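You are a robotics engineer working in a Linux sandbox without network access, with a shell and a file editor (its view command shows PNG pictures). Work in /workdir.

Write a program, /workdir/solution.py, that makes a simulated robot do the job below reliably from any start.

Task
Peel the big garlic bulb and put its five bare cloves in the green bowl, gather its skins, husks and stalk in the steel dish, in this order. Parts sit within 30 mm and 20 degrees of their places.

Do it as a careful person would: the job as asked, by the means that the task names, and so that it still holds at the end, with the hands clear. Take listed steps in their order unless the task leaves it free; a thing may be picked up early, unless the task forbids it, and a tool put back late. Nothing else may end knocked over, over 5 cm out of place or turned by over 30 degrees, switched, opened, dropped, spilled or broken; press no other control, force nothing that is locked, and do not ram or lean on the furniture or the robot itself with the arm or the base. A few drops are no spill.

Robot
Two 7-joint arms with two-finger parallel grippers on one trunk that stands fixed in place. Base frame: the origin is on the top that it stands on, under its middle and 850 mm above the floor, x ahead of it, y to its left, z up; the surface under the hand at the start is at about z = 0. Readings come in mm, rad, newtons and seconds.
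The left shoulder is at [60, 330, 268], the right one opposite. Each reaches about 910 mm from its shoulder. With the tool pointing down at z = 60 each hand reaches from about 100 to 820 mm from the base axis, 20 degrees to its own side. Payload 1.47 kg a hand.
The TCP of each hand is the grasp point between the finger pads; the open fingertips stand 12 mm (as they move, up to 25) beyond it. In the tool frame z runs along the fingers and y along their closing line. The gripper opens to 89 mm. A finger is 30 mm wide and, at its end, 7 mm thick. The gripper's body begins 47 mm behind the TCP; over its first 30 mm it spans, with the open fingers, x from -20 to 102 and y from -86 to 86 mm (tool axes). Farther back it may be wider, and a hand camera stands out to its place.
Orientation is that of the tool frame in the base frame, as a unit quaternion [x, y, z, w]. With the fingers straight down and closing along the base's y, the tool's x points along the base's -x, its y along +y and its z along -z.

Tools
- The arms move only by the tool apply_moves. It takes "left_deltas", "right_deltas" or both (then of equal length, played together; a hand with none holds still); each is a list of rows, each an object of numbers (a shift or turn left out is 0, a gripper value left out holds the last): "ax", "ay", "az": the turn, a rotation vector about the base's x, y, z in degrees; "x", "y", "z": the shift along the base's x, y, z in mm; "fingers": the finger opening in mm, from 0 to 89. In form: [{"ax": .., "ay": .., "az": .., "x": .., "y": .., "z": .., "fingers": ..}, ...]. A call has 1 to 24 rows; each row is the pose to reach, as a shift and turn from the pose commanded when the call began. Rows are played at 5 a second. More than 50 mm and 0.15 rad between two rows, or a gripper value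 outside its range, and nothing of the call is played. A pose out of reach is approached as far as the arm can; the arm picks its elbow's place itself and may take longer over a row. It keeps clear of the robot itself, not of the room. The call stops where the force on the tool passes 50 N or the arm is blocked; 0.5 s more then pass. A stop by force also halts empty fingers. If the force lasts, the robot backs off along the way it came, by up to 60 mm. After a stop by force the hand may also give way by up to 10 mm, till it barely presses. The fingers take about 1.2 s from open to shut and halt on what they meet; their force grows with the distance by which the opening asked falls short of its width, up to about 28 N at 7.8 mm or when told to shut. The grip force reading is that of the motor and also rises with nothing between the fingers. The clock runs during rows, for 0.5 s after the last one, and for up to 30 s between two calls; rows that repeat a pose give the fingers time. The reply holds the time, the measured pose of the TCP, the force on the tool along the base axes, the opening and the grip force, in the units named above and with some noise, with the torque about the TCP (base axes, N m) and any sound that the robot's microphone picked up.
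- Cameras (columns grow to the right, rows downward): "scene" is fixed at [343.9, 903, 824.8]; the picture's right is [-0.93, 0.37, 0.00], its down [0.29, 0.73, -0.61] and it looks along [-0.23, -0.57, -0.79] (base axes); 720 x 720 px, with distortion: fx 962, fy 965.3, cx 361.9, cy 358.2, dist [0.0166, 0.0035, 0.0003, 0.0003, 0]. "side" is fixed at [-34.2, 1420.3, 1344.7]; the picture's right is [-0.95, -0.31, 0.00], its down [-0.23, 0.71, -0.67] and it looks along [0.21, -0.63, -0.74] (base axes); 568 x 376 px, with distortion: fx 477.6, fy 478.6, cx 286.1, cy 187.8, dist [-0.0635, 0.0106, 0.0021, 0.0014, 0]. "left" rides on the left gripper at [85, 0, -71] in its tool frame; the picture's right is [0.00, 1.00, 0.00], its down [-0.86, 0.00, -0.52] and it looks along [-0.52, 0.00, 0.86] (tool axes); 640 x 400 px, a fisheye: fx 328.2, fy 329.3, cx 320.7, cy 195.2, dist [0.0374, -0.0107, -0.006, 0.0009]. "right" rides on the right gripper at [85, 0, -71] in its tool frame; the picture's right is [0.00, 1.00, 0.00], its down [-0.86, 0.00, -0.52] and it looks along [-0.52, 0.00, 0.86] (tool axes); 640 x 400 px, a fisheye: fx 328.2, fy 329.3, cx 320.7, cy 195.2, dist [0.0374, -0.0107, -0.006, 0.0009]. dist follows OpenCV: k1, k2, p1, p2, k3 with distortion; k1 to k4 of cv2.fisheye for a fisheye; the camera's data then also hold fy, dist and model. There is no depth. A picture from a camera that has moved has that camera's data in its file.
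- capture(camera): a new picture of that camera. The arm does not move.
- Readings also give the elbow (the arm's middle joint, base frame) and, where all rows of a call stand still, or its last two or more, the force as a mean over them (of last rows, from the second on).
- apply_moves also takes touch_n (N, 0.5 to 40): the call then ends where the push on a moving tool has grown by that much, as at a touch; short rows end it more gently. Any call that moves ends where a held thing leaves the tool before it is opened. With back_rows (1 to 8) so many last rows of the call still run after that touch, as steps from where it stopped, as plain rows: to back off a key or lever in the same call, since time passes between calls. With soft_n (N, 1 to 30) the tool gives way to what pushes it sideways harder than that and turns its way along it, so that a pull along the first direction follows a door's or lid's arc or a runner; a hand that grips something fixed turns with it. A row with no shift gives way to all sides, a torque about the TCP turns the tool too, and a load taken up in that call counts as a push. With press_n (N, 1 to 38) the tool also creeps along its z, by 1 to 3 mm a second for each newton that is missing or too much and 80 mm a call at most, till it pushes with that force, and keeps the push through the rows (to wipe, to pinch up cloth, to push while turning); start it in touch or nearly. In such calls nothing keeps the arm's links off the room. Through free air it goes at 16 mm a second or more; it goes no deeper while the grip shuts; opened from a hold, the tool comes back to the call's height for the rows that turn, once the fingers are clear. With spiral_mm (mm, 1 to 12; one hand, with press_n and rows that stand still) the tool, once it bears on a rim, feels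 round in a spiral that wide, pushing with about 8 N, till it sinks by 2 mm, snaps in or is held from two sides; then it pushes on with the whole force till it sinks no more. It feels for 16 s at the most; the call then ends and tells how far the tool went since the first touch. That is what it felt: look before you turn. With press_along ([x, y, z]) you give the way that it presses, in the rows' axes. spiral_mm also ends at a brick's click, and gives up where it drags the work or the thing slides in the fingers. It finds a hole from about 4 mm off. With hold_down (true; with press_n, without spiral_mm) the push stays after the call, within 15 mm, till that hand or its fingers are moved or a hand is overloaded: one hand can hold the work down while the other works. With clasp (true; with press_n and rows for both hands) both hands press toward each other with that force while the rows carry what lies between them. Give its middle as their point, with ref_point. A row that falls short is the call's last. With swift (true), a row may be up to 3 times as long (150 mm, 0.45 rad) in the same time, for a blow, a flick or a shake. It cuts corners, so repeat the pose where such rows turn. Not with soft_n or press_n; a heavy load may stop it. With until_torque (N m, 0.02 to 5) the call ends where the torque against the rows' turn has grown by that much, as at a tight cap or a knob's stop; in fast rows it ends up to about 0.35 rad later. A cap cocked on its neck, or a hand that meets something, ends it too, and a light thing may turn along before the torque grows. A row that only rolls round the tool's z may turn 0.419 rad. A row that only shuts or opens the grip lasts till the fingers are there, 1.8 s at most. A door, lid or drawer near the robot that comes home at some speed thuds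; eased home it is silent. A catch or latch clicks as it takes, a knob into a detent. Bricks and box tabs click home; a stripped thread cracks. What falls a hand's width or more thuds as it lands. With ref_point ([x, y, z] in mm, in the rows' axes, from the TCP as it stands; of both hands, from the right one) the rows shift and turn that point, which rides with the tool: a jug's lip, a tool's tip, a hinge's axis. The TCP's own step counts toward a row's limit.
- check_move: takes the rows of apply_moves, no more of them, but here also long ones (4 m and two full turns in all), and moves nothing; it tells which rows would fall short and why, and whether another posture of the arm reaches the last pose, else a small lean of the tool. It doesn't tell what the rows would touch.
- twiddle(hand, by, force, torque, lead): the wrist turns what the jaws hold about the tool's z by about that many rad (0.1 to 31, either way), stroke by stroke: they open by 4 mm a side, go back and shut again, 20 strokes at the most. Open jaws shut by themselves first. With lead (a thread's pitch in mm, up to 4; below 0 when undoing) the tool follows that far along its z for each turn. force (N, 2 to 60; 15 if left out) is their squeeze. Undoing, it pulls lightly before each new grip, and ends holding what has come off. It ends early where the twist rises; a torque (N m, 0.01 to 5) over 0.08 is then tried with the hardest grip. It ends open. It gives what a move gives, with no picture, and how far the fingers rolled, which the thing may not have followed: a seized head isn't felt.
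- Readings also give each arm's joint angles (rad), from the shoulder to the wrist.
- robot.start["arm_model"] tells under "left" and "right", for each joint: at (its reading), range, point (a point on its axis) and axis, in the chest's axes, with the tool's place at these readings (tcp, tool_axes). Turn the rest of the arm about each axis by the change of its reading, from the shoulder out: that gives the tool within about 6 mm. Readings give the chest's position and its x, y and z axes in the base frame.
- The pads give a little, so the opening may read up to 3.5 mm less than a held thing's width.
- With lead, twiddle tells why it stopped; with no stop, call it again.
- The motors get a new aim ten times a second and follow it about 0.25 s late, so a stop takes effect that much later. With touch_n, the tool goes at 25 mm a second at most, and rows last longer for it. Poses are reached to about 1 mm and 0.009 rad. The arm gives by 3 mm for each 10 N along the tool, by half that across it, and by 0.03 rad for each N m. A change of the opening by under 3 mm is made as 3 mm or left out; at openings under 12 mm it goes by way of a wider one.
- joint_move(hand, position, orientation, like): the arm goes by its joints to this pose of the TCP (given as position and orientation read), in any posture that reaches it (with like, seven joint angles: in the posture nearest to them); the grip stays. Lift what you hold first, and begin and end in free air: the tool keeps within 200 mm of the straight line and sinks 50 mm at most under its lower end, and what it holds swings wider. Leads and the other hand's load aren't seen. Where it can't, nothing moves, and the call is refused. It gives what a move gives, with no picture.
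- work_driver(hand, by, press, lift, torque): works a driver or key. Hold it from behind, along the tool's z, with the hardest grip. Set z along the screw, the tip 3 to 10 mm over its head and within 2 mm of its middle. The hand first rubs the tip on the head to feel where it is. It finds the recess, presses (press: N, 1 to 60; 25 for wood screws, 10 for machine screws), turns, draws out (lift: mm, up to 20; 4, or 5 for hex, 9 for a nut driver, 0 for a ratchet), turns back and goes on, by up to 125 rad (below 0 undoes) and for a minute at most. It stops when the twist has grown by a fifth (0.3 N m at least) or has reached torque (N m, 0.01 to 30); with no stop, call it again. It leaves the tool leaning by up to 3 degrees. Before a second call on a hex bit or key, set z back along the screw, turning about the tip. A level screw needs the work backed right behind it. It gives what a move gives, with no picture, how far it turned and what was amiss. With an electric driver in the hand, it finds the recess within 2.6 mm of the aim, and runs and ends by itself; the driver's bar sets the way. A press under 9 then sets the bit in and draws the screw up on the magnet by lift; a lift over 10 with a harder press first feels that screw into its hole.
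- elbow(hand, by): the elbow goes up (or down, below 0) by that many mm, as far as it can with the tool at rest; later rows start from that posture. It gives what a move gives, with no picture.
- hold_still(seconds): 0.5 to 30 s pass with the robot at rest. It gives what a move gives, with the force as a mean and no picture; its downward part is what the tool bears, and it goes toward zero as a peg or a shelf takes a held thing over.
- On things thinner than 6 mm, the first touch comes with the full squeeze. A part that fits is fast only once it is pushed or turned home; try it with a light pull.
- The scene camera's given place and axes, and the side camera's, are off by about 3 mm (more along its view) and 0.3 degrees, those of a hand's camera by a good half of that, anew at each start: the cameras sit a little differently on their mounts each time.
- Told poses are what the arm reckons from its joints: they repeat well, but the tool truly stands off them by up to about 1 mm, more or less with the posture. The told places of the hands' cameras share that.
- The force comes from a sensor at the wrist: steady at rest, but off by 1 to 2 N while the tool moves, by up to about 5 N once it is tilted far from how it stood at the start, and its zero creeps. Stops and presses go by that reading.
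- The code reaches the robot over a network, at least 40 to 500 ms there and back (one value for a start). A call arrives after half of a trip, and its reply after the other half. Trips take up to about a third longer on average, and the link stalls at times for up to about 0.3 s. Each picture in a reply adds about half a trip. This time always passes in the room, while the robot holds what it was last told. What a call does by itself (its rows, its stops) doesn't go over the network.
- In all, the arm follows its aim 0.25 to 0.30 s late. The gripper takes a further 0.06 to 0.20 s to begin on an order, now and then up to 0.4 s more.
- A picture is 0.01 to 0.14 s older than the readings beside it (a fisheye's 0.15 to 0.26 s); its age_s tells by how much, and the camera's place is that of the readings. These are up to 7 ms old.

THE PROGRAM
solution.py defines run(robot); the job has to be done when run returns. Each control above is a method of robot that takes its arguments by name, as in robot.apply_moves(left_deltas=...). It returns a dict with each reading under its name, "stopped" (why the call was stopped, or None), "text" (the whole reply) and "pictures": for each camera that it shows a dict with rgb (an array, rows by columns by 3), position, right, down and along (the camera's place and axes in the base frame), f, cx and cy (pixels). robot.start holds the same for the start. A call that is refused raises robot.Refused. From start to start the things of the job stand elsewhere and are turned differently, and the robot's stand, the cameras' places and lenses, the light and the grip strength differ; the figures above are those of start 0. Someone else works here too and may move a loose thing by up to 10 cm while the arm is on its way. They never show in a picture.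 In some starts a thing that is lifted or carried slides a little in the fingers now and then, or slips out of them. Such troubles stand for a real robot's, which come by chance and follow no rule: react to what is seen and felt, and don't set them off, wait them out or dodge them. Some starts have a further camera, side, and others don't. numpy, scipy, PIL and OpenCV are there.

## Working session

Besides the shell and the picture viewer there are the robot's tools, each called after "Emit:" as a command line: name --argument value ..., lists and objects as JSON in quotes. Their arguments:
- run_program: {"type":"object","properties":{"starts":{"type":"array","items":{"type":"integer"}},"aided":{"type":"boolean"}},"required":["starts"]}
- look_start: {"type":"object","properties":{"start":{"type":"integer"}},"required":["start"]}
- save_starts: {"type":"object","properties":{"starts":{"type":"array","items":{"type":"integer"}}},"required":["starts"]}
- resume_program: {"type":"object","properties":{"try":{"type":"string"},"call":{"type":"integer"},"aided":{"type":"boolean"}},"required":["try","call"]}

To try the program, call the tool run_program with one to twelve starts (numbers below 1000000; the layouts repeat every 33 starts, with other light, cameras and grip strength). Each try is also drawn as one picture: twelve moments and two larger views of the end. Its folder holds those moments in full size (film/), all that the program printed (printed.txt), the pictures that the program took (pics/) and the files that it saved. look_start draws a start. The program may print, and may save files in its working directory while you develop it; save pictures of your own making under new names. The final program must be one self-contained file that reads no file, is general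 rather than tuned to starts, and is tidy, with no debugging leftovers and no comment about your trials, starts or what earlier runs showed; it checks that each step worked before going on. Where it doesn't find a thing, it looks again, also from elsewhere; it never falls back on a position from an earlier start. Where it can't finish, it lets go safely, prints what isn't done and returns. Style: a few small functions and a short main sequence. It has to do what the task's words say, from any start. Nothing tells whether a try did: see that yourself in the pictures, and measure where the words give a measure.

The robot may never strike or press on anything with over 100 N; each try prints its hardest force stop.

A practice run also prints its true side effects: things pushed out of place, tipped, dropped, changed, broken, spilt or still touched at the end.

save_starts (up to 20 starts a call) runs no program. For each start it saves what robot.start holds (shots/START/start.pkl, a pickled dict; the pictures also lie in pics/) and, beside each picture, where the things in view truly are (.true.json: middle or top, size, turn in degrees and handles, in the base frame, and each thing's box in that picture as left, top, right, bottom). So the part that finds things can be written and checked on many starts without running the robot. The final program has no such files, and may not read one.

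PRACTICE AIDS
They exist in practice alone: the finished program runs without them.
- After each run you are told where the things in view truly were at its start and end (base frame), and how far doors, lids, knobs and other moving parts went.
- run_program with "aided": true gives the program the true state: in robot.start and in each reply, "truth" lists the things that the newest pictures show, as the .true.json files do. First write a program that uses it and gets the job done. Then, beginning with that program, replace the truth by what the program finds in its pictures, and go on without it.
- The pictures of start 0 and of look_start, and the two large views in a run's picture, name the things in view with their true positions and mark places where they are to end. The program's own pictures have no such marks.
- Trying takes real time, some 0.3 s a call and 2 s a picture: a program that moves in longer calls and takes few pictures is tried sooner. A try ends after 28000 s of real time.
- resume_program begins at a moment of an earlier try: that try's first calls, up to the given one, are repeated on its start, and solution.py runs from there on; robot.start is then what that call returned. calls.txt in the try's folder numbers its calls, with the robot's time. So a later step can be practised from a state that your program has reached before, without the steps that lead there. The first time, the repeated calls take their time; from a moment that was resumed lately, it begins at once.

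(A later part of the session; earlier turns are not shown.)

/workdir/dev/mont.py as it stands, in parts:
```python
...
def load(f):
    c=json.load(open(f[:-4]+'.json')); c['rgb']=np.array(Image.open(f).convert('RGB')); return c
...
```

```bash
cd /workdir && cat src/a_base.py src/y20.py src/y0.py; cat runs/130_start16518/log.txt | tail -60
```

```text
"""Peel a garlic bulb: bare cloves into the green bowl, then skins, husks and stalk into the steel dish.

One hand holds the bulb by its stalk and turns it, the other pulls the pieces off.
Lengths are in mm, angles in degrees, and a pose is a 4 x 4 matrix.
"""
from collections import namedtuple
from contextlib import suppress
from itertools import product

import cv2
import numpy as np
from scipy import interpolate, ndimage, optimize, spatial
from scipy.spatial.transform import Rotation

X, Y, Z = np.eye(3)
NEAR, FAR = 275, 690    # the distances from its base between which an arm works upright
FRONT, HIGH = 375, 200  # a hand travels behind this x and above this z
COUNTER_TINT = np.array([-0.06, 0, -0.015])


class GiveUp(Exception):
    """The job cannot go on."""


# ---------------------------------------------------------------- geometry

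def unit(v):
    return np.asarray(v, float) / np.linalg.norm(v)


def heading(angle):
    return np.array([np.cos(np.radians(angle)), np.sin(np.radians(angle)), 0.0])


def azimuth(v):
    return np.degrees(np.arctan2(v[1], v[0]))


def wrap(angle, period=360):
    return (angle + period / 2) % period - period / 2


def pose(position=(0, 0, 0), rotation=np.eye(3)):
    out = np.eye(4)
    out[:3, :3], out[:3, 3] = rotation, position
    return out


def turn(vector, about=(0, 0, 0)):
    """The turn by a rotation vector about a point."""
    rotation = Rotation.from_rotvec(vector, degrees=True).as_matrix()
    return pose(about - rotation @ about, rotation)


def turn_vector(rotation):
    return Rotation.from_matrix(rotation[:3, :3]).as_rotvec(degrees=True)


def carry(frame, points):
    return np.asarray(points, float) @ frame[:3, :3].T + frame[:3, 3]


def downward(position, camera_side):
    """The tool pointing down, with its camera toward that azimuth."""
    x = heading(camera_side)
    return pose(position, np.column_stack([x, np.cross(x, Z), -Z]))


def upright(frame):
    """That pose of the tool, turned the shortest way to point down."""
    lean = np.cross(frame[:3, 2], -Z) + 1e-9
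    return turn(np.degrees(np.arccos(np.clip(-frame[2, 2], -1, 1))) * unit(lean), frame[:3, 3]) @ frame


def aloft(frame):
    return pose([min(FRONT - frame[0, 3], 0), 0, max(HIGH - frame[2, 3], 0)]) @ frame


def tip_reach(opening):
    """How far the fingertips stand beyond the TCP."""
    return np.sqrt(55 ** 2 - (opening / 2 - 9) ** 2) - 30


# ---------------------------------------------------------------- robot

class View:
    """A picture of a hand's fisheye camera, as logarithms, its colour cast taken out by the look of the counter."""

    def __init__(self, picture, arm):
        self.arm, self.opening = arm, arm.gap()
        self.rgb = np.asarray(picture["rgb"])  #DEV
        self.axes = np.array([picture["right"], picture["down"], picture["along"]], float)
        self.origin = np.asarray(picture["position"], float) + arm.camera_offset @ self.axes
        self.focal = np.array([picture["f"], picture["fy"]])
        self.centre = np.array([picture["cx"], picture["cy"]])
        self.dist = np.r_[picture["dist"][::-1], 1]
        self.logs = np.log(cv2.GaussianBlur(np.float32(picture["rgb"]), (0, 0), 0.8) + 12)
        upper = self.logs[:200:4, ::4].reshape(-1, 3)
        dark = upper[upper.mean(1) <= np.median(upper.mean(1))]
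        self.logs -= np.clip(np.median(dark - dark[:, 1:2], 0) - COUNTER_TINT, -0.08, 0.08).astype(np.float32)
        self.counter_level = np.median(self.logs[::4, ::4, 0])
        self.slopes = [cv2.Sobel(np.log(np.exp(self.logs) + 13), -1, dx, 1 - dx) / 8 for dx in (1, 0)]

    def project(self, points):
        local = (points - self.origin) @ self.axes.T
        flat, depth = local[..., :2], local[..., 2:]
        radius = np.linalg.norm(flat, axis=-1, keepdims=True) + 1e-9
        angle = np.minimum(np.arctan2(radius, depth), 1.3)
        return flat / radius * angle * np.polyval(self.dist, angle ** 2) * self.focal + self.centre

    def colours(self, points):
        """The logarithms of the colours where the points show; NaN outside the picture and behind the fingers."""
        pixels = self.project(points).astype(np.float32)
        logs = cv2.remap(self.logs, pixels, None, cv2.INTER_LINEAR, borderValue=(np.nan,) * 4)
        aside, below = abs(pixels[..., 0] - self.centre[0]), pixels[..., 1] - self.centre[1]
        width = 25 + 0.4 * below + 1.5 * np.maximum(below - 140, 0)
        logs[(below > 33) & (aside > 1.2 * self.opening - 4) & (aside < 1.4 * self.opening + width)] = np.nan
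        return logs


class Arm:
    """One arm with its gripper and hand camera."""

    def __init__(self, robot, name, readings):
        self.robot, self.name, self.readings = robot, name, readings
        self.model = {key: np.array(value) for key, value in readings["arm_model"][name].items()}
        self.chest = pose(readings["chest position"])
        self.base = carry(self.chest, self.model["point"][0]) * (X + Y)
        self.sense = np.sign(self.model["axis"][0, 2])
        self.side = np.sign(self.base[1])
        self.aim, self.parking = self.measured(), downward([260, 510 * self.side, 300], 0)
        self.camera_offset = np.zeros(3)
        self.sounds, self.shut, self.lost_at = "", False, None

    def read(self, key):
        return np.asarray(self.readings[f"{self.name}_{key}"], float)

    def measured(self):
        return pose(self.read("position"), Rotation.from_quat(self.read("orientation")).as_matrix())

    def gap(self):
        return float(self.read("finger_gap"))

    def holds(self):
        return self.shut and self.gap() > 0.3

    def distance(self, point):
        return np.linalg.norm((point - self.base)[:2])

    def bearing(self, point):
        return azimuth(point - self.base)

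    def reaches(self, goal):
        """Whether the wrist is well ahead of the trunk and the base, and near enough to get there from above."""
        wrist = carry(goal, -280 * Z)
        return wrist[0] > 130 and NEAR < self.distance(wrist) < FAR

    def over(self, point, camera_side=0):
        """Fingertips at the point, the camera that far round from outward. Near the base the tool leans in,
        which keeps the elbow from swinging out behind."""
        bearing = self.bearing(point)
        lean = 25 * (self.distance(point) < NEAR) * heading(bearing + 90)
        return turn(lean, point) @ downward(point + 25 * Z, bearing + camera_side)

    def posture(self, goal):
        """The joint angles that give a pose with the elbow plainly up."""
        def miss(angles):
            frame = np.linalg.inv(goal) @ self.chest
            for change, axis, point in zip(np.degrees(angles - model["at"]), model["axis"], model["point"]):
                frame = frame @ turn(change * axis, point)
            frame = frame @ pose(model["tcp"], model["tool_axes"].T)
            return np.r_[frame[:3, 3], turn_vector(frame), 10 * angles[2]]

        model, bearing = self.model, self.bearing(carry(goal, -280 * Z))
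        twist = np.clip(wrap(azimuth(upright(goal)[:3, 0]) - bearing), -170, 170)
        guess = np.radians([self.sense * bearing, -5, 0, 125, 0, 65, -self.sense * twist])
        return optimize.least_squares(miss, guess, bounds=model["range"].T, max_nfev=40).x

    def _done(self, reply, goal):
        self.readings.update(reply)
        self.sounds += str(reply.get("heard") or "")
        arrived = not reply["stopped"] and np.linalg.norm(self.read("position") - goal[:3, 3]) < 12
        dev_reply(self, reply, goal)  #DEV
        self.aim = goal if arrived else self.measured()
        if self.lost_at is None and (not self.holds() or "left the tool" in str(reply["stopped"])):
            self.lost_at = self.read("position")
        return arrived

    def _play(self, shift, vector, count, rest, fingers=None, **options):
        rows = [dict(zip(("x", "y", "z", "ax", "ay", "az"), map(float, np.r_[shift, vector] * min(k / count, 1))))
                for k in range(1, count + rest + 1)]
        if fingers is not None:
            rows = [dict(row, fingers=float(fingers)) for row in rows]
        goal = pose(shift) @ turn(vector, self.aim[:3, 3]) @ self.aim
        return self._done(self.robot.apply_moves(**{f"{self.name}_deltas": rows}, **options), goal)

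    def line(self, goal, step=35, rest=0, **options):
        """Go straight to a pose, so many mm a row. False if the move was stopped or fell short."""
        while rest or not np.allclose(goal, self.aim, atol=1e-3):
            shift, vector = goal[:3, 3] - self.aim[:3, 3], turn_vector(goal @ np.linalg.inv(self.aim))
            needed = int(max(np.linalg.norm(shift) / step, np.linalg.norm(vector) / 8)) + 1
            count = min(needed, 24 - rest)
            if not self._play(shift * count / needed, vector * count / needed, count, rest, **options):
                return False
            if count == needed:
                break
        return True

    def shift(self, vector, **options):
        return self.line(pose(vector) @ self.aim, **options)

    def grip(self, opening):
        """Move the fingers to that opening, 0 to squeeze. Returns whether they hold something."""
        self.shut = opening == 0
        if self.shut:
            self.lost_at = None
        self._play(np.zeros(3), np.zeros(3), 1, 0, fingers=min(opening, 89))
        self.shut &= "force" not in str(self.readings["stopped"])
        return self.holds()

    def roll(self, angle):
        """Turn about the tool's z, the way round that the last joint allows, stopping short of its limit."""
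        now = -self.sense * np.degrees(self.read("joint angles")[6])
        angle = now - np.clip(wrap(now - angle), -168, 168)
        if abs(angle) > 2:
            self._play(np.zeros(3), self.aim[:3, 2] * angle, int(abs(angle) / 18) + 1, 1)

    def _swing(self, goal):
        """Go by the joints into a plain elbow-up posture, in two halves if the arc would bow out too far."""
        ends = self.aim[:3, 3], goal[:3, 3]
        if np.allclose(goal, self.aim, atol=1e-3):
            return True
        bow = self.base + heading(np.mean([self.bearing(p) for p in ends])) * np.mean([self.distance(p) for p in ends])
        if bow[0] > FRONT + 20:
            middle = np.array([FRONT - 30, bow[1], max(p[2] for p in ends)])
            return self._swing(downward(middle, self.bearing(middle))) and self._swing(goal)
        like = self.posture(goal)
        try:
            reply = self.robot.joint_move(hand=self.name, position=goal[:3, 3].tolist(), like=like.tolist(),
                                          orientation=Rotation.from_matrix(goal[:3, :3]).as_quat().tolist())
        except self.robot.Refused as error:  #DEV
            log("joint_move refused", self.name, goal[:3, 3], goal[:3, 2], self.aim[:3, 3], str(error)[:150])  #DEV
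        #FINAL except self.robot.Refused:
            self.roll(self.sense * np.degrees(like - self.read("joint angles"))[6])
            return self.line(goal)
        return self._done(reply, goal)

    def travel(self, goal):
        """Go up into free air, across, and down to the goal; failing that, upright and by way of the parking place."""
        for stops in ([goal], [goal], [self.parking, goal]):
            if len(stops) > 1:
                self.line(upright(self.aim))
            if all(self.line(aloft(self.aim)) and self._swing(aloft(stop)) and self.line(stop) for stop in stops):
                return
        raise GiveUp(f"the {self.name} arm's way is blocked")

    def park(self):
        self.travel(self.parking)

    def look(self):
        reply = self.robot.capture(camera=self.name)
        dev_look(self, reply)  #DEV
        return View(reply["pictures"][self.name], self)


def run(robot):
    readings = dict(robot.start); counter = Counter([Arm(robot, n, readings) for n in ("left", "right")])
    counter.arms[0].shift(100 * Z)
    counter.poses = dict(bowl=pose([431, -194, 0]), dish=pose([262, 191, 0]) @ turn(-31 * Z), bulb=pose([171, -33, 0]))
    counter.boards = [counter.place('bulb')]
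    counter.gathered.update(clove=5, skin=2, husk=4)
    counter.note('husk', np.array([280., 73, 0]))
    for _ in range(4):
        if counter.missing('husk'):
            fetch(counter, next(p for p in counter.loose if p.kind == 'husk'))
            counter.arms[0].look(); log([(t['name'][-5:], t['centre'], t['yaw']) for t in DEV['truth'] if t['name'][-4:] in ('dish', 'husk')])
def state(bulb):
    inv = np.linalg.inv(bulb.frame()); out = ''
    for k in ('skin', 'husk', 'clove'):
        o = []
        for t in truth(k):
            if 'big' not in t['name'] and k != 'husk': continue
            d = carry(inv, t['centre'])
            if np.hypot(*d[:2]) < 26 and 15 < d[2] < 45: o.append('%d' % (azimuth(d) % 360) + ('^' if d[2] > {'husk': 39.3, 'clove': 27.5, 'skin': 99}[k] else ''))
            elif t['centre'][2] > 50: o.append('H')
        if k != 'skin' or o: out += ' %s:%s' % (k[0], ','.join(sorted(o)))
    return out
def setup(robot):
    readings = dict(robot.start); counter = Counter([Arm(robot, n, readings) for n in ("left", "right")])
    T = {t['name']: t for t in robot.start['truth']}
    for arm in sorted(counter.arms, key=lambda arm: -arm.side * arm.aim[1, 3]): arm.park()
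    if any(n not in T for n in ('big garlic stalk', 'bowl', 'steel dish')):
        for arm in counter.arms:
            arm.travel(downward([350, 200 * arm.side, 330], 0)); arm.look(); T.update({t['name']: t for t in DEV['truth']}); arm.park()
    for n, m in (('bulb', 'big garlic stalk'), ('bowl', 'bowl'), ('dish', 'steel dish')):
        counter.poses[n] = pose(np.array(T[m]['centre']) * (1, 1, 0)) @ turn(T[m]['yaw'] * Z)
    hand = min(counter.arms, key=lambda a: a.distance(counter.place('bulb'))); standing = counter.poses['bulb']; hand.grip(36)
    counter.boards.append(standing[:3, 3]); near = hand.distance(standing[:3, 3]) < NEAR
    goal = hand.over(carry(standing, 78 * Z)); hand.travel(pose(35 * Z) @ goal); hand.line(goal, step=8, rest=1); hand.grip(0)
    bulb = Bulb(counter, hand, standing); hand.shift(60 * Z, step=15)
    if near: bulb.regrip(103)
    bulb.calibrate(); P = bulb.puller; i = 0
    for angle in SKINS: pull_off(bulb, 'skin', angle)
    return bulb
def drop(bulb, kind, angle):
    P = bulb.puller; bulb.left[kind].remove(angle); i = DEV['i'] = DEV.get('i', 0) + 1
    P.line(pose([-10 * i, 90 * P.side, 30]) @ P.aim); P.grip(PINCHES[kind].opening + 10); P.shift(0 * Z, rest=1); heard(); P.line(pose([10 * i, -80 * P.side, -25]) @ P.aim)
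SKINS = (0, 180)
def restore(robot, run, n, layout):
    readings = dict(pickle.load(open('/workdir/shots/%d/start.pkl' % layout, 'rb'))); readings.update(robot.start)
    counter = Counter([Arm(robot, k, readings) for k in ("left", "right")])
    for k in (n - 1, n):
        d = pickle.load(open('/workdir/runs/%s/v/%03d.pkl' % (run, k), 'rb'))
        next(a for a in counter.arms if a.name == d['arm']).camera_offset = d['off']
    T = {t['name']: t for k in range(1, 5) for t in pickle.load(open('/workdir/runs/%s/v/%03d.pkl' % (run, k), 'rb'))['truth']}
    for k, m in (('bulb', 'big garlic stalk'), ('bowl', 'bowl'), ('dish', 'steel dish')):
        counter.poses[k] = pose(np.array(T[m]['centre']) * (1, 1, 0)) @ turn(T[m]['yaw'] * Z)
    counter.boards.append(counter.place('bulb'))
    return counter, d
def restore_bulb(robot, run, n, layout):
    counter, d = restore(robot, run, n, layout); e = d['extra']
    holder = next(a for a in counter.arms if a.name == e['holder']); holder.shut = True
    bulb = Bulb(counter, holder, np.eye(4)); bulb.hold, bulb.mismatch, bulb.left = e['hold'], e['mismatch'], e['left']
    return bulb
  look 2 husk [280.0, 73.0] husk [11, -8] [404, 25, 17] ( husk 13)
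   draw out [290.8, 65.0] 9.79 [-0.2, -1.0] [289.6, 55.5, 84.9] [-0.6, 0.4, 1.1]
     to [289.6, 55.5, 84.9] [-0.6, 0.4, 1.1]
[(' dish', [262.0, 191.0, 30.0], -31.0), (' husk', [309.0, 130.0, 15.0], 106.0), (' husk', [282.0, 219.0, 13.0], 109.0), (' husk', [280.0, 73.0, 11.0], -137.0), (' husk', [241.0, 155.0, 17.0], 82.0), (' husk', [243.0, 262.0, 16.0], 61.0)]
  look 5 husk [287.0, 45.0] husk [3, 21] [380, 23, 17] ( husk 13)
   draw out [290.7, 65.9] 8.91 [-0.3, -1.0] [288.2, 56.1, 84.6] [-0.5, 1.0, 1.3]
     to [288.2, 56.1, 84.6] [-0.5, 1.0, 1.3]
[(' dish', [262.0, 191.0, 30.0], -31.0), (' husk', [309.0, 130.0, 15.0], 106.0), (' husk', [282.0, 219.0, 13.0], 109.0), (' husk', [280.0, 73.0, 11.0], -137.0), (' husk', [241.0, 155.0, 17.0], 82.0), (' husk', [243.0, 262.0, 16.0], 61.0)]
  look 8 husk [285.0, 47.0] husk [6, 19] [368, 22, 17] ( husk 13)
pick husk left open 43 clear 2 z 26.8 gap 29.6
   put True 12.31 [206.3, 180.2, 67.6] 1402.6
[(' dish', [260.0, 193.0, 30.0], -32.0), (' husk', [306.0, 132.0, 15.0], 105.0), (' husk', [280.0, 222.0, 13.0], 108.0), (' husk', [192.0, 178.0, 12.0], 59.0), (' husk', [239.0, 157.0, 17.0], 82.0), (' husk', [242.0, 265.0, 16.0], 61.0)]
```

```bash
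cd /workdir && cat src/d_find.py; python3 - <<'E'
import json,glob
f=sorted(glob.glob('shots/0/**/*.true.json',recursive=True))[0]
for t in json.load(open(f)):
    if isinstance(t,dict) and t.get('name') in('steel dish','bowl'): print(t)
E
```

```text
# ---------------------------------------------------------------- finding things on the counter

CELL = 2.0
BOWL_RADIUS, BOWL_HEIGHT = 76, 68
DISH_HALF, DISH_HEIGHT = np.array([100.0, 85.0]), 60
BOARD_RADIUS, BOARD_HEIGHT = 72, 8
LEAST_AREAS = {"clove": 200, "skin": 500, "husk": 280, "stalk": 280}
# A piece's points are its plan, origin is its angle on the bulb, failed lists the closing directions that missed it.
Piece = namedtuple("Piece", "kind place points origin failed", defaults=[None, ()])


def patch(centre, half_x, half_y):
    """A grid of points on the counter."""
    grid = np.mgrid[-half_x:half_x + 1:CELL, -half_y:half_y + 1:CELL, 0:1]
    return np.moveaxis(grid[..., 0], 0, -1) + centre * (X + Y)


def ramp(value, low, high):
    return np.clip((value - low) / (high - low), 0, 1)


def tints(logs):
    """Brightness, and how much red and blue there is beside green; all as logarithms."""
    return logs.mean(-1), logs[..., 0] - logs[..., 1], logs[..., 2] - logs[..., 1]


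def green(logs):
    level, red, blue = tints(logs)
    return ramp(-red, 0.1, 0.18) * ramp(-blue, 0.03, 0.1) * ramp(level, 3.5, 3.9)


def purple(logs):
    level, red, blue = tints(logs)
    return ramp(red, 0.04, 0.14) * ramp(blue, -0.12, -0.04) * ramp(blue - red, 0.25, 0.1) * ramp(level, 3.5, 3.9)


def pale(logs):
    level, red, _ = tints(logs)
    return ramp(level, 4.2, 4.5) * ramp(abs(red), 0.2, 0.13)


def grey(logs):
    level, red, _ = tints(logs)
    return ramp(level, 3.9, 4.2) * ramp(abs(red), 0.13, 0.07)


def yellow(logs):
    return ramp(-tints(logs)[2], 0.13, 0.19)


def cream(logs):
    return pale(logs) * ramp(-tints(logs)[2], 0.1, 0.17)


def wooden(logs):
    _, red, blue = tints(logs)
    return ramp(red, 0.1, 0.18) * ramp(red - blue, 0.35, 0.5)


def plan(views, points, measure, hidden=False):
    """The measure of the colours at these points, as a mean over the views that show them."""
    maps = np.where(hidden, np.nan, [measure(view.colours(points)) for view in views])
    return (np.nansum(maps, 0) / np.maximum(np.isfinite(maps).sum(0), 1)).astype(np.float32)


def mean_over(image, shape):
    return cv2.filter2D(image.astype(np.float32), -1, np.float32(shape / shape.sum()), borderType=cv2.BORDER_CONSTANT)


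def ring(inner, outer):
    reach = np.linalg.norm(patch(0, outer, outer), axis=-1)
    return (reach >= inner) & (reach <= outer)


def best_place(grid, score, least):
    index = np.unravel_index(score.argmax(), score.shape)
    DEV['score'] = score[index]  #DEV
    return pose(grid[index]) if score[index] > least else None


def find_bowl(views, grid):
    greens = plan(views, grid + BOWL_HEIGHT * Z, green)
    return best_place(grid, mean_over(greens, ring(0, BOWL_RADIUS)) - mean_over(greens, ring(BOWL_RADIUS, 96)), 0.35)


def find_bulb(views, grid):
    """A pale round body with purple tabs over it, on a wooden board."""
    body, tabs = plan(views, grid + 28 * Z, pale), plan(views, grid + 55 * Z, purple)
    round_ = mean_over(np.maximum(body, tabs), ring(0, 28)) - mean_over(body, ring(36, 50))
    return best_place(grid, round_ * np.minimum(mean_over(tabs, ring(0, 16)), 0.25), 0.05)


def dish_distance(points):
    """How far points lie outside the dish's rim, in its own frame."""
    over = abs(points[..., :2]) - (DISH_HALF - 20)
    return np.linalg.norm(np.maximum(over, 0), axis=-1) + np.minimum(over.max(-1), 0) - 20


def edge_runs(logs):
    """Edge strength as a complex number whose angle is twice the edge's."""
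    level = cv2.GaussianBlur(logs.mean(-1), (0, 0), 0.8)
    slope = cv2.Sobel(level, -1, 0, 1) / 8 + 1j * cv2.Sobel(level, -1, 1, 0) / 8
    return slope ** 2 * (abs(slope) ** 2 + 0.05 ** 2) ** -1


def find_dish(views, grid):
    """The pose at which the dish's rim lies on edges along all four of its sides."""
    runs = [plan(views, grid + DISH_HEIGHT * Z, lambda logs: part(edge_runs(logs))) for part in (np.real, np.imag)]
    scores = {}
    for angle in range(0, 180, 5):
        local = carry(turn(-angle * Z), patch(0, 130, 130))
        rim = np.exp(-(dish_distance(local) / 3) ** 2)
        along = runs[0] * np.cos(np.radians(2 * angle)) + runs[1] * np.sin(np.radians(2 * angle))
        straight = abs(local[..., :2]) < DISH_HALF - 20
        sides = [(1 - 2 * axis) * mean_over(along, rim * (sign * local[..., axis] > 0) * straight[..., 1 - axis])
                 for axis in (0, 1) for sign in (1, -1)]
        scores[angle] = (np.mean(sides, 0) + np.min(sides, 0)) / 2
    angle = max(scores, key=lambda angle: scores[angle].max())
    place = best_place(grid, scores[angle], 0.17)
    return None if place is None else place @ turn(angle * Z)


def bright(view, grid):
    """How far the colours there stand out from the dark counter, without being the board's or the bowl's.
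    Yellow counts extra, for a clove's shaded side."""
    logs = view.colours(grid)
    counter = min(view.counter_level, np.nanmedian(np.append(logs[..., 0], view.counter_level)))
    return ramp(logs[..., 0] + 0.4 * yellow(logs) - counter, 0.3, 0.8) * (1 - wooden(logs)) * (1 - green(logs))


def blobs(mask, seen, thickness):
    """The mask's parts that lie wholly in the seen region; parts with several cores that thick are split up."""
    labels, count = ndimage.label(ndimage.binary_opening(mask, np.ones((2, 2))))
    areas = np.bincount(labels.ravel()) * CELL ** 2
    for number in np.setdiff1d(range(1, count + 1), labels[~ndimage.binary_erosion(seen, iterations=2)]):
        if 200 < areas[number] < 5000:
            blob = labels == number
            cores = ndimage.label(ndimage.distance_transform_edt(blob) * CELL > thickness / 2, np.ones((3, 3)))[0]
            owner = cores[tuple(ndimage.distance_transform_edt(cores == 0, return_indices=True)[1])]
            yield from (blob & (owner == core) for core in np.unique(owner[blob]))


def is_glare(votes, faintest, blob):
    """Glare has no sharp outline: in its faintest view it is little brighter than its surroundings in their darkest."""
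    around = abs(ndimage.distance_transform_edt(~blob) * CELL - 9) < 3
    DEV['glare'] = [round(float(x), 2) for x in (faintest[blob].mean(), np.nan_to_num(votes[:, around], nan=1).mean(1).min())]  #DEV
    return faintest[blob].mean() - np.nan_to_num(votes[:, around], nan=1).mean(1).min() < 0.56


def find_pieces(views, grid, hidden):
    """The loose parts of the garlic: purple husks, and what is bright in all views: cream cloves, pale skins, stalk."""
    votes = np.array([bright(view, grid + 10 * Z) for view in views])
    seen = np.isfinite(votes).sum(0) > 1
    shown = np.where(hidden, np.nan, votes)
    faintest = np.fmin.reduce(shown) * (np.isfinite(shown).sum(0) > 1)
    husks = ndimage.binary_closing(plan(views, grid + 7 * Z, purple, hidden) > 0.35, ring(0, 4))
    solid = (faintest > 0.5) & ~ndimage.binary_dilation(husks, ring(0, 4))
    creamy = mean_over(solid * (plan(views, grid + 10 * Z, yellow, hidden) - 0.5), ring(0, 8)) > 0
    pieces = []
    for sort, mask, thickness in (("husk", husks, 18), ("clove", solid & creamy, 13), ("skin", solid & ~creamy, 22)):
        for blob in blobs(mask, seen, thickness):
            points = grid[blob]
            width, length = np.sqrt(12 * np.linalg.eigvalsh(np.cov(points[:, :2].T)))
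            kind = "stalk" if sort == "skin" and length > max(4 * width, 45) else sort
            DEV['glare'] = []  #DEV
            if len(points) * CELL ** 2 > LEAST_AREAS[kind] and (kind == "husk" or not is_glare(votes, faintest, blob)):
                belly = np.average(points, 0, ndimage.distance_transform_edt(blob)[blob] ** (4 * (kind == "husk")))
                pieces.append(Piece(kind, belly, points))
                DEV.setdefault('feats', {})[tuple(belly)] = [int(len(points) * CELL ** 2), int(length), int(width), round(float(plan(views, points[None] + 10 * Z, yellow).mean()), 2)] + DEV['glare'] + [np.linalg.norm(belly - points.mean(0))]  #DEV
    return pieces


def whole_skin(views, place):
    """The skin that lies near a place, shaded parts included: of its ways to rest, the one that fits the views best."""
    def cover(view, brightness, points):
        shadow = view.origin + (points + place - view.origin) * view.origin[2] / (view.origin[2] - points[:, 2:])
        silhouette = np.histogram2d(*(shadow - place)[:, :2].T, bins=np.arange(-71, 72, CELL))[0] > 0
        return cv2.filter2D(brightness, -1, np.float32(silhouette), borderType=cv2.BORDER_CONSTANT)

    grid, shell = patch(place, 70, 70), np.vstack([BODIES["skin"], TABS["skin"]])[::3]
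    maps = [np.float32(np.nan_to_num(bright(view, grid) - 0.6)) for view in views]
    near, fits = np.linalg.norm(grid - place, axis=-1) < 28, []
    for pitch, angle in product((88, 27, -90, -160), range(0, 360, 10)):
        points = carry(turn(angle * Z) @ turn(pitch * Y), shell - shell.mean(0))
        score = sum(cover(*pair, points - points[:, 2].min() * Z) for pair in zip(views, maps))[near]
        fits.append((score.max(), grid[near][score.argmax()], points[::9] * (X + Y)))
    DEV['fits'] = [round(float(max(f[0] for f in fits[36 * k:36 * k + 36]))) for k in range(4)]  #DEV
    _, middle, points = max(fits, key=lambda fit: fit[0])
    return Piece("skin", middle, middle + points)


def bulb_pose(views, rough):
    """The pose of the standing bulb: its place from its outline, its turn from where it shows grey and purple."""
    def likeness(view, angle):
        placed = carry(frame @ turn(angle * Z), points)
        shown = draw(view, placed)[0]
        shown = shown[shown >= 0]
        logs = view.colours(placed[None, shown])[0]
        return np.nansum(np.where(shown < len(husks), purple(logs), grey(logs)) - 0.5)

    husks, skins = (np.vstack([carry(turn(angle * Z), shapes[kind][::2])
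                               for angle in ANGLES[kind] for shapes in (BODIES, TABS)]) for kind in ("husk", "skin"))
    points = np.vstack([husks, skins, BODIES["stalk"]])
    body = np.vstack([BODIES["stalk"], BODIES["skin"], BODIES["skin"] * (-1, -1, 1)])
    shift, _ = fit_outlines([(view, None) for view in views], body, lambda shift, shot: pose([*shift, 0]) @ rough,
                            np.full(2, 6.0), (7, 5, 3, 2, 1.5))
    frame = pose([*shift, 0]) @ rough
    angle = max(range(0, 360, 3), key=lambda angle: sum(likeness(view, angle) for view in views))
    return frame @ turn(angle * Z)
```

```bash
cd /workdir && cat src/f_peel.py; ls runs/130_start16518 runs/130_start16518/*/ | head -60
```

```text
# ---------------------------------------------------------------- peeling

Tab = namedtuple("Tab", "kind radius height slope width opening lay_height")
PINCHES = {"skin": Tab("skin", 25.5, 49, 25, 19, 29, 48), "husk": Tab("husk", 11.3, 59, 0, 9, 15, 30)}


def tab_pose(tab):
    """The fingertips at a tab that stands toward the bulb's x, pointing inward, the camera at the root's side."""
    z = -(np.cos(np.radians(tab.slope)) * X + np.sin(np.radians(tab.slope)) * Z)
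    return pose([tab.radius, 0, tab.height] - z * tip_reach(tab.width), np.column_stack([np.cross(z, Y), -Y, z]))


class Bulb:
    """The bulb in the holder's fingers, and the pieces left on it."""

    def __init__(self, counter, holder, standing):
        self.counter, self.holder, self.puller = counter, holder, counter.other(holder)
        self.hold = np.linalg.inv(holder.measured()) @ standing
        self.mismatch, self.felt = np.zeros(3), np.zeros(3)
        self.aside = (400, 2000 * self.puller.side, 0)
        self.left = {kind: list(angles) for kind, angles in ANGLES.items()}
        self.work = (pose(counter.meeting_place()) @ turn(-30 * holder.side * X) @ pose(-26 * Z)
                     @ turn(-90 * holder.side * Z))

    def frame(self):
        if not self.holder.holds():
            raise GiveUp("the bulb has slipped out of the fingers")
        return self.holder.measured() @ self.hold

    def flank(self, angle):
        """The bulb's frame as the puller meets it, with x toward that side."""
        return pose(self.mismatch + self.felt) @ self.frame() @ turn(angle * Z)

    def tug(self):
        """The force between the two hands."""
        return (self.puller.read("contact_force") - self.holder.read("contact_force")) / 2

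    def stand(self, taker):
        """Stand the bulb on the counter on that arm's side, and loosen the fingers. Returns its pose."""
        hand, lean = self.holder, np.linalg.inv(self.hold)
        self.puller.park()
        spots = self.counter.spots("bulb", hand, (350, 120 * taker.side, 0), lambda spot: taker.distance(spot) < FAR)
        stands = (pose(spot - ROOT * Z) @ turn((hand.bearing(spot) - azimuth(lean[:3, 0])) * Z) @ lean
                  for spot in spots)
        goal = self.counter.clearest((carry(goal, hand_points(20)), goal) for goal in stands if hand.reaches(goal))
        hand.travel(pose(16 * Z) @ goal)
        hand.line(pose(-6 * Z) @ goal, step=3, touch_n=2)
        standing = self.frame()
        log('regrip', hand.readings['clock'], standing[:3, 3], DEV['gap'])  #DEV
        standing[2, 3] = -ROOT
        hand.grip(18)
        return standing

    def regrip(self, height):
        """Take the stalk anew, straight from above and that far up."""
        hand, standing = self.holder, self.stand(self.holder)
        hand.line(downward(carry(standing, height * Z), azimuth(hand.aim[:3, 0])), step=8, rest=1)
        hand.grip(0)
        self.hold = np.linalg.inv(hand.measured()) @ standing
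        self.hold[1, 3] = 0
        hand.shift(60 * Z, step=15)

    def face(self, angle, toward):
        """Roll the bulb till that side of it faces that way."""
        axes = self.holder.aim[:3, :3]
        self.holder.roll(wrap(azimuth(toward @ axes) - azimuth(self.frame()[:3, :3] @ heading(angle) @ axes)))

    def present(self, angle, tab):
        """Hold that side of the bulb before the puller, which stands ready for such a tab."""
        ready = tab_pose(tab) @ pose(-45 * Z)
        posts = {self.holder: downward(self.hold[2, 3] * Z, 90 * self.holder.side), self.puller: ready}
        for arm in sorted(posts, key=lambda arm: arm.aim[2, 3]):
            away = np.linalg.inv(self.work @ posts[arm]) @ arm.aim
            if np.linalg.norm(away[:3, 3]) > (8 if arm is self.holder else 45) or away[2, 2] < 0.88:
                arm.travel(self.work @ posts[arm])
        self.face(angle, self.work[:3, 0])
        self.puller.line(self.flank(angle) @ ready, rest=1)

    def shot(self, arm):
        DEV['extra'] = dict(hold=self.hold, left={k: list(v) for k, v in self.left.items()}, holder=self.holder.name, mismatch=self.mismatch.copy())  #DEV
        return arm.look(), self.holder.measured()

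    def fit(self, shots, doubts):
        """Correct the bulb's pose in the fingers; with more doubts also the cameras' places and the arms' mismatch.
        A shadow's edge can pass for the outline, so the fit is also begun from higher and lower on the stalk."""
        def parts(unknowns):
            shift, vector, *offsets = np.r_[unknowns, np.zeros(15 - len(unknowns))].reshape(5, 3)
            return self.hold @ pose(shift) @ turn(vector, 87 * Z), *offsets

        def place(unknowns, shot):
            (view, hand), (hold, own, other, mismatch) = shot, parts(unknowns)
            error = -own @ view.axes if view.arm is self.holder else self.mismatch + mismatch - other @ view.axes
            return pose(error) @ hand @ hold

        points, doubts, fine = bulb_points(self.left), np.array(doubts, float), (2.5, 2, 1.5, 1.2)
        fits = [fit_outlines(shots, points, place, doubts, spreads, slide * np.eye(len(doubts))[2])
                for slide, spreads in ((0, (5, 4, 3) + fine[1:]), (-3, fine), (3, fine))]
        unknowns = max(fits, key=lambda fit: fit[1])[0]
        log('   fit', unknowns, [(round(f[0][2], 1), round(f[1], 2)) for f in fits])  #DEV
        self.hold, own, other, mismatch = parts(unknowns)
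        self.holder.camera_offset += own
        self.puller.camera_offset += other
        self.mismatch += mismatch

    def calibrate(self):
        DEV['tag'] = 'cal'  #DEV
        shots = []
        for angle, roll in ((0, -60), (90, 0), (180, 60), (270, 0)):
            self.present(angle + 20, PINCHES["skin"])
            self.puller.line(self.puller.aim @ turn(roll * Z))
            shots += [self.shot(arm) for arm in (self.puller, self.holder)[:1 if roll else 2]]
        self.fit(shots, [2, 2, 2, 3, 3, 6] + [2.5] * 6 + [0.7] * 3)

    def sight(self, angle=0, tab=PINCHES["skin"], thorough=True):
        """Present that side, if thorough after two others, and see how the bulb sits in the fingers now."""
        shots = []
        for aside in (100, -100, 0) if thorough else (0,):
            self.present(angle + aside, tab)
            shots += [self.shot(arm) for arm in (self.puller, self.holder)]
        self.fit(shots, [1.5, 1.5, 1.5, 3, 3, 3])

    def bears(self, kind, angle):
        """Look whether a piece is still on: a skin hides the purple, a husk shows it, a clove stands out in cream."""
        def shows(measure, radius, aside=0):
            self.present(angle + aside, PINCHES["skin"])
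            belly = carry(self.flank(angle), np.mgrid[radius - 3:radius + 4, -6:7:2, 20:28].reshape(3, -1).T)
            share = plan([self.shot(self.puller)[0]], belly[None], measure).mean()
            DEV['shares'] = DEV.get('shares', []) + [(angle, round(float(share), 2))]  #DEV
            return share > 0.3

        DEV['tag'] = 'bears-%s-%d' % (kind, angle)  #DEV
        if kind == "clove":
            return all(shows(cream, 18, aside) for aside in (80, -80, -30, 30))
        return shows(purple, 24) == (kind == "husk")


def take_bulb(counter):
    """Pick the bulb up by its stalk. The hand at the dish's side is to be free for the peel: if only that one
    reaches the bulb, it stands it before the other."""
    holder, level = max(counter.arms, key=lambda arm: arm.distance(counter.place("dish"))), 0
    counter.boards.append(counter.place("bulb"))
    for _ in range(6):
        hand = counter.free_arm(counter.place("bulb"), holder.base)
        hand.grip(36)
        standing = bulb_pose(counter.locate(hand, "bulb"), pose(level * Z) @ counter.poses["bulb"])
        dev_bulb(standing)  #DEV
        if not level:
            counter.boards.append(standing[:3, 3])
        goal = hand.over(carry(standing, 78 * Z))
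        hand.travel(pose(35 * Z) @ goal)
        if hand.line(goal, step=5, rest=1, touch_n=4) and hand.grip(0) and 6 < hand.gap() < 14:
            bulb = Bulb(counter, hand, standing)
            if hand.shift(60 * Z, step=15) and hand.holds():
                if hand is holder:
                    return bulb
                counter.poses["bulb"], level = bulb.stand(holder), -ROOT
        hand.grip(36)
    raise GiveUp("the bulb's stalk can't be gripped")


def follows(bulb, outward, zero):
    """Whether the pinched piece comes along. The pull is kept too weak to break a clove off."""
    for distance in (0.5, 0.35, 0.35, 0.35, 0.35, 0.5, 0.6, 0.8):
        bulb.puller.shift(distance * outward, rest=1)
        DEV['t'] += ' %.1f' % ((zero - bulb.tug()) @ outward)  #DEV
        if (zero - bulb.tug()) @ outward > 0.7:
            return False
    return True


def clamp(bulb, angle):
    """Squeeze a husk's shoulder and the root together: that seats a husk or a clove that is half loose.
    If it pops again as the fingers open, they were too near the tab."""
    hand, ready = bulb.puller, bulb.puller.aim
    hand.grip(46)
    bulb.holder.shift(60 * Z)
    frame = bulb.flank(angle)
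    goal = frame @ pose([5.5, 0, 24.5]) @ turn(-68 * Y) @ pose(-tip_reach(31) * Z) @ turn(90 * hand.side * Z)
    hand.line(goal @ pose(-45 * Z))
    for back in (0, 2.5, 3, 3.5):
        hand.line(goal @ pose(-back * Z), step=8, rest=1)
        zero = bulb.tug()  #DEV
        hand.grip(0)
        hand.shift(0 * Z, rest=3)
        DEV['t'] += ' CLAMP g%.1f %s %s' % (hand.gap(), np.round((bulb.tug() - zero) @ frame[:3, :3], 1), heard())  #DEV
        hand.sounds = ""
        hand.grip(46)
        if "pop" not in hand.sounds:
            break
    hand.line(goal @ pose(-45 * Z), step=15)
    hand.line(ready)
    bulb.holder.shift(-60 * Z)
    DEV['t'] += ' o' + heard()  #DEV


def came_along(bulb, angle, frame):
    """Whether a clove sits in the husk that has been drawn out; the holder's camera looks into it."""
    inside = carry(pose(45 * frame[:3, 0]) @ frame, np.mgrid[12:19, -3:4:2, 19:29].reshape(3, -1).T)
    camera = azimuth(np.linalg.inv(bulb.hold)[:3, 0])
    bulb.face(camera - 115 * np.sign(wrap(camera - angle)), frame[:3, 0])
    DEV['tag'] = 'inside'; DEV['extra'] = inside  #DEV
    view = bulb.holder.look()
    DEV['t'] += ' cream %.2f purple %.2f' % (plan([view], inside[None], cream).mean(), plan([view], inside[None], purple).mean())  #DEV
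    return plan([view], inside[None], cream).mean() > 0.06


def put_back(bulb, tab, angle):
    """Set a husk with its clove back on the root."""
    bulb.face(angle, bulb.work[:3, 0])
    hand, frame = bulb.puller, bulb.flank(angle)
    zero = bulb.tug()  #DEV
    for place in ([8, 0, 3], [0, 0, 3], [0, 0, -3], [0, 0, 1]):
        hand.line(frame @ pose(place) @ tab_pose(tab), step=8 if place[0] else 2, rest=1)
        DEV['t'] += ' %s%s' % (np.round((bulb.tug() - zero) @ frame[:3, :3], 1), heard())  #DEV
    reseat(bulb, tab, angle)


def pinch_off(bulb, tab, frame, aside):
    """Pinch a tab off centre, which jolts its piece loose, and draw that out. False if it hasn't come free;
    if it hasn't even popped, the sideways force has told where the tab truly stands."""
    hand, here = bulb.puller, frame @ pose(aside * Y) @ tab_pose(tab)
    hand.grip(tab.opening)
    hand.line(here, step=8, rest=2)
    zero, hand.sounds = bulb.tug(), ""
    hand.grip(0)
    sideways, popped = (bulb.tug() - zero) @ frame[:3, 1], "pop" in hand.sounds
    DEV['t'] += ' | g%.1f%s v%.1f' % (hand.gap(), heard(), sideways)  #DEV
    if hand.holds() and not follows(bulb, frame[:3, 0], zero):
        DEV['t'] += heard()  #DEV
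        hand.line(here)
        if not popped:
            bulb.felt += 0.8 * np.clip(sideways + 0.3 * aside, -1, 1) * frame[:3, 1]
        DEV['t'] += ' f%.1f' % bulb.felt[0]  #DEV
        return False
    hand.line(frame @ pose(45 * X) @ tab_pose(tab), step=15)
    return True


def reseat(bulb, tab, angle):
    """Let go of a piece that has not come free and press it home, so that the next pinch can jolt it again."""
    hand, frame = bulb.puller, bulb.flank(angle)
    if tab.kind == "skin":
        hand.line(frame @ pose(-3.5 * Z) @ tab_pose(tab), rest=1)
        hand.line(frame @ tab_pose(tab))
    DEV['t'] += ' B' + heard()  #DEV
    hand.grip(tab.opening)
    DEV['t'] += ' o' + heard()  #DEV
    hand.line(frame @ tab_pose(tab) @ pose(-45 * Z), step=15)
    if tab.kind == "husk":
        clamp(bulb, angle)


def lay_down(bulb, tab):
    """Lay a piece that hangs by its tab on the counter, hollow side down."""
    hand, counter, kind = bulb.puller, bulb.counter, tab.kind
    middle = carry(np.linalg.inv(tab_pose(tab)), 35 * Z)
    if not hand.holds():
        counter.note(kind, hand.lost_at)
        return

    def lay(spot, side):
        goal = downward(spot + tab.lay_height * Z, hand.bearing(spot) + side) @ turn(tab.slope * Y)
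        return spot, pose((spot - carry(goal, middle)) * (X + Y)) @ goal

    points = hand_points(tab.opening + 8)
    lays = (lay(spot, side) for spot in counter.spots(kind, hand, bulb.aside) for side in (0, 50, -50, 100, -100))
    spot, goal = counter.clearest((carry(goal, points), (spot, goal)) for spot, goal in lays if hand.reaches(goal))
    if hand.side * (spot[1] - bulb.work[1, 3]) < 260:
        bulb.holder.park()
    hand.travel(pose(16 * Z) @ goal)
    if hand.holds():
        hand.line(pose(-8 * Z) @ goal, step=4, touch_n=1.5)
    log('   lay', kind, spot[:2], DEV['gap'], hand.holds(), hand.aim[2, 3], hand.readings['clock'])  #DEV
    counter.note(kind, spot if hand.holds() else hand.lost_at)
    hand.grip(tab.opening + 8)
    hand.shift(60 * Z)


def pull_off(bulb, kind, angle, retry):
    """Take a skin or a husk off by its tab, and lay it down. A retry pinches deeper. A tab that is missed may
    stand askew, or the bulb may sit otherwise than it seemed."""
    hand, tab = bulb.puller, PINCHES[kind]._replace(radius=PINCHES[kind].radius - 1.5 * min(retry, 2))
    doubtful = retry > 0
    for aside in (1.5, -1.5, 1.5, -1.5):
        DEV['tag'] = 'aim-%s-%d' % (kind, angle); DEV['t'] = ''  #DEV
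        bulb.sight(angle, tab, thorough=doubtful)
        frame = bulb.flank(angle)
        if not pinch_off(bulb, tab, frame, aside):
            reseat(bulb, tab, angle)
        elif hand.holds() and kind == "husk" and came_along(bulb, angle, frame):
            put_back(bulb, tab, angle)
        elif hand.holds() or not bulb.bears(kind, angle):
            log(kind, angle, DEV['t'], hand.holds(), heard(), dev_state(bulb))  #DEV
            bulb.left[kind].remove(angle)
            lay_down(bulb, tab)
            return
        else:
            doubtful = True
            if kind == "husk":
                bulb.present(angle, tab)
                clamp(bulb, angle)
        log(kind, angle, DEV['t'], 'AGAIN', heard(), dev_state(bulb))  #DEV


def tip_down(bulb, angle):
    """Tilt the bulb with that clove down, and lower it till the clove meets the counter at a free spot.
    Returns the spot, and the hand's pose high over it."""
    hand, counter = bulb.holder, bulb.counter
    lean, contact = turn(-52 * hand.side * X), 24 * heading(angle) + 19.5 * Z
    lying = lean @ turn((90 * hand.side - angle) * Z)
    lying = pose(-carry(lying, contact)) @ lying
    grasp = lying @ np.linalg.inv(bulb.hold)
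    points = np.vstack([carry(grasp, hand_points(30)), carry(lying, bulb_points(bulb.left)[::40])])
    spots = counter.spots("clove", hand, bulb.aside, lambda spot: hand.reaches(pose(spot) @ grasp))
    spot = counter.clearest((points + spot, spot) for spot in spots)
    bulb.puller.park()
    low = pose(spot + grasp[:3, 3]) @ lean @ downward(0 * Z, 0)
    hand.travel(aloft(low))
    # The last joint winds on as the arm sinks. With the camera uppermost it is near its limit, so it is wound first.
    wind = hand.sense * np.degrees(hand.posture(low) - hand.read("joint angles"))[6] * (grasp[2, 0] > 0)
    bulb.face(angle + wind, hand.side * lean[:3, 1])
    above, goal = hand.aim, hand.aim @ turn(-wind * Z)
    hand.line(pose(spot + 8 * Z - carry(goal @ bulb.hold, contact)) @ goal, step=25, rest=1)
    hand.sounds = ""
    hand.shift(-11.5 * Z, step=2, touch_n=1.5)
    DEV['t'] = '%s %d at %s gap %.0f touch %.1f' % ('clove', angle, spot[:2], DEV['gap'], carry(bulb.frame(), contact)[2])  #DEV
    DEV['t'] += ' off %.0f J%s' % (wrap(azimuth(-Z @ bulb.frame()[:3, :3]) - angle), np.round(hand.read('joint angles')[[2, 5, 6]], 1))  #DEV
    return spot, above


def press_off(bulb, kind, angle, retry):
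    """Press a clove on the counter till it snaps off the root, and draw the bulb away. A retry may press harder."""
    hand, (spot, above) = bulb.holder, tip_down(bulb, angle)
    hand.shift(0 * Z, rest=2)
    zero, pushes = hand.read("contact_force")[2], [0]
    while "pop" not in hand.sounds and max(pushes) - 2 < pushes[-1] < 10 + retry and len(pushes) < 7 + retry:
        hand.shift(carry(turn(-25 * hand.side * X), -1.3 * Z), rest=1)
        pushes.append(hand.read("contact_force")[2] - zero)
        DEV['t'] += ' %.1f%s' % (pushes[-1], hand.sounds)  #DEV
    hand.shift(carry(turn(-52 * hand.side * X), [0, -25 * hand.side, -3]), step=4)
    bulb.left[kind].remove(angle)
    bulb.counter.note(kind, spot, angle)
    hand.line(above, step=25)
    log(DEV['t'], heard(), hand.readings['clock'])  #DEV


def strip(bulb, kind, take_off):
    """Take all pieces of a kind off, and see that they are gone."""
    for retry in range(5):
        for angle in list(bulb.left[kind]):
            take_off(bulb, kind, angle, retry)
        DEV['shares'] = []; DEV['tag'] = 'sight'  #DEV
        bulb.sight()
        bulb.left[kind] = [angle for angle in ANGLES[kind] if bulb.bears(kind, angle)]
        log('inspect', kind, DEV['shares'], bulb.left[kind])  #DEV
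        bulb.counter.loose = [piece for piece in bulb.counter.loose if piece.origin not in bulb.left[kind]]
        if not bulb.left[kind]:
            return
    raise GiveUp(f"a {kind} doesn't come off")


def lay_stalk(bulb):
    """Set the root on the counter with the stalk leaning over a free spot, and let it down there."""
    def lay(spot, side):
        way = heading(hand.bearing(spot) + side)
        goal = downward(0 * Z, azimuth(way)) @ turn(45 * Y)
        goal = pose(spot + 44 * way + 6 * Z - carry(goal @ bulb.hold, ROOT * Z)) @ goal
        bed = carry(pose(spot) @ turn(azimuth(way) * Z), block((-60, -16, 0), (60, 16, 1)))
        return np.vstack([carry(goal, hand_points(30)), bed]), (spot, goal)

    hand, counter = bulb.holder, bulb.counter
    lays = (lay(spot, side) for spot in counter.spots("stalk", hand, bulb.aside) for side in (-90, 90, -50, 50, 0))
    spot, goal = counter.clearest((points, answer) for points, answer in lays if hand.reaches(answer[1]))
    bulb.puller.park()
    hand.travel(pose(8 * Z) @ goal)
    hand.line(pose(-4 * Z) @ goal, step=2, touch_n=1.5)
    log('stalk at', spot[:2], 'gap', DEV['gap'], 'way', azimuth(goal[:3, 2]), 'touch', hand.aim[2, 3] - goal[2, 3])  #DEV
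    hand.grip(30)
    counter.note("stalk", spot)
    hand.shift(-50 * hand.aim[:3, 2], step=15)


runs/130_start16518:
calls.txt
film
film.png
log.txt
pics
printed.txt
solution.py
v

runs/130_start16518/film/:
00_1338s.png
01_1338s.png
02_1338s.png
03_1338s.png
04_1338s.png
05_1338s.png
06_1406s.png
07_1406s.png
08_1406s.png
09_1406s.png
10_1406s.png
11_1406s.png

runs/130_start16518/pics/:
925_left.json
925_left.png
927_left.json
927_left.png
933_left.json
933_left.png
936_left.json
936_left.png
938_left.json
938_left.png
944_left.json
944_left.png
947_left.json
947_left.png
949_left.json
949_left.png
959_left.json
959_left.png
961_left.json
961_left.png
968_left.json
968_left.png

runs/130_start16518/v/:
001.pkl
002.pkl
003.pkl
004.pkl
005.pkl
006.pkl
007.pkl
008.pkl
009.pkl
010.pkl
011.pkl
```

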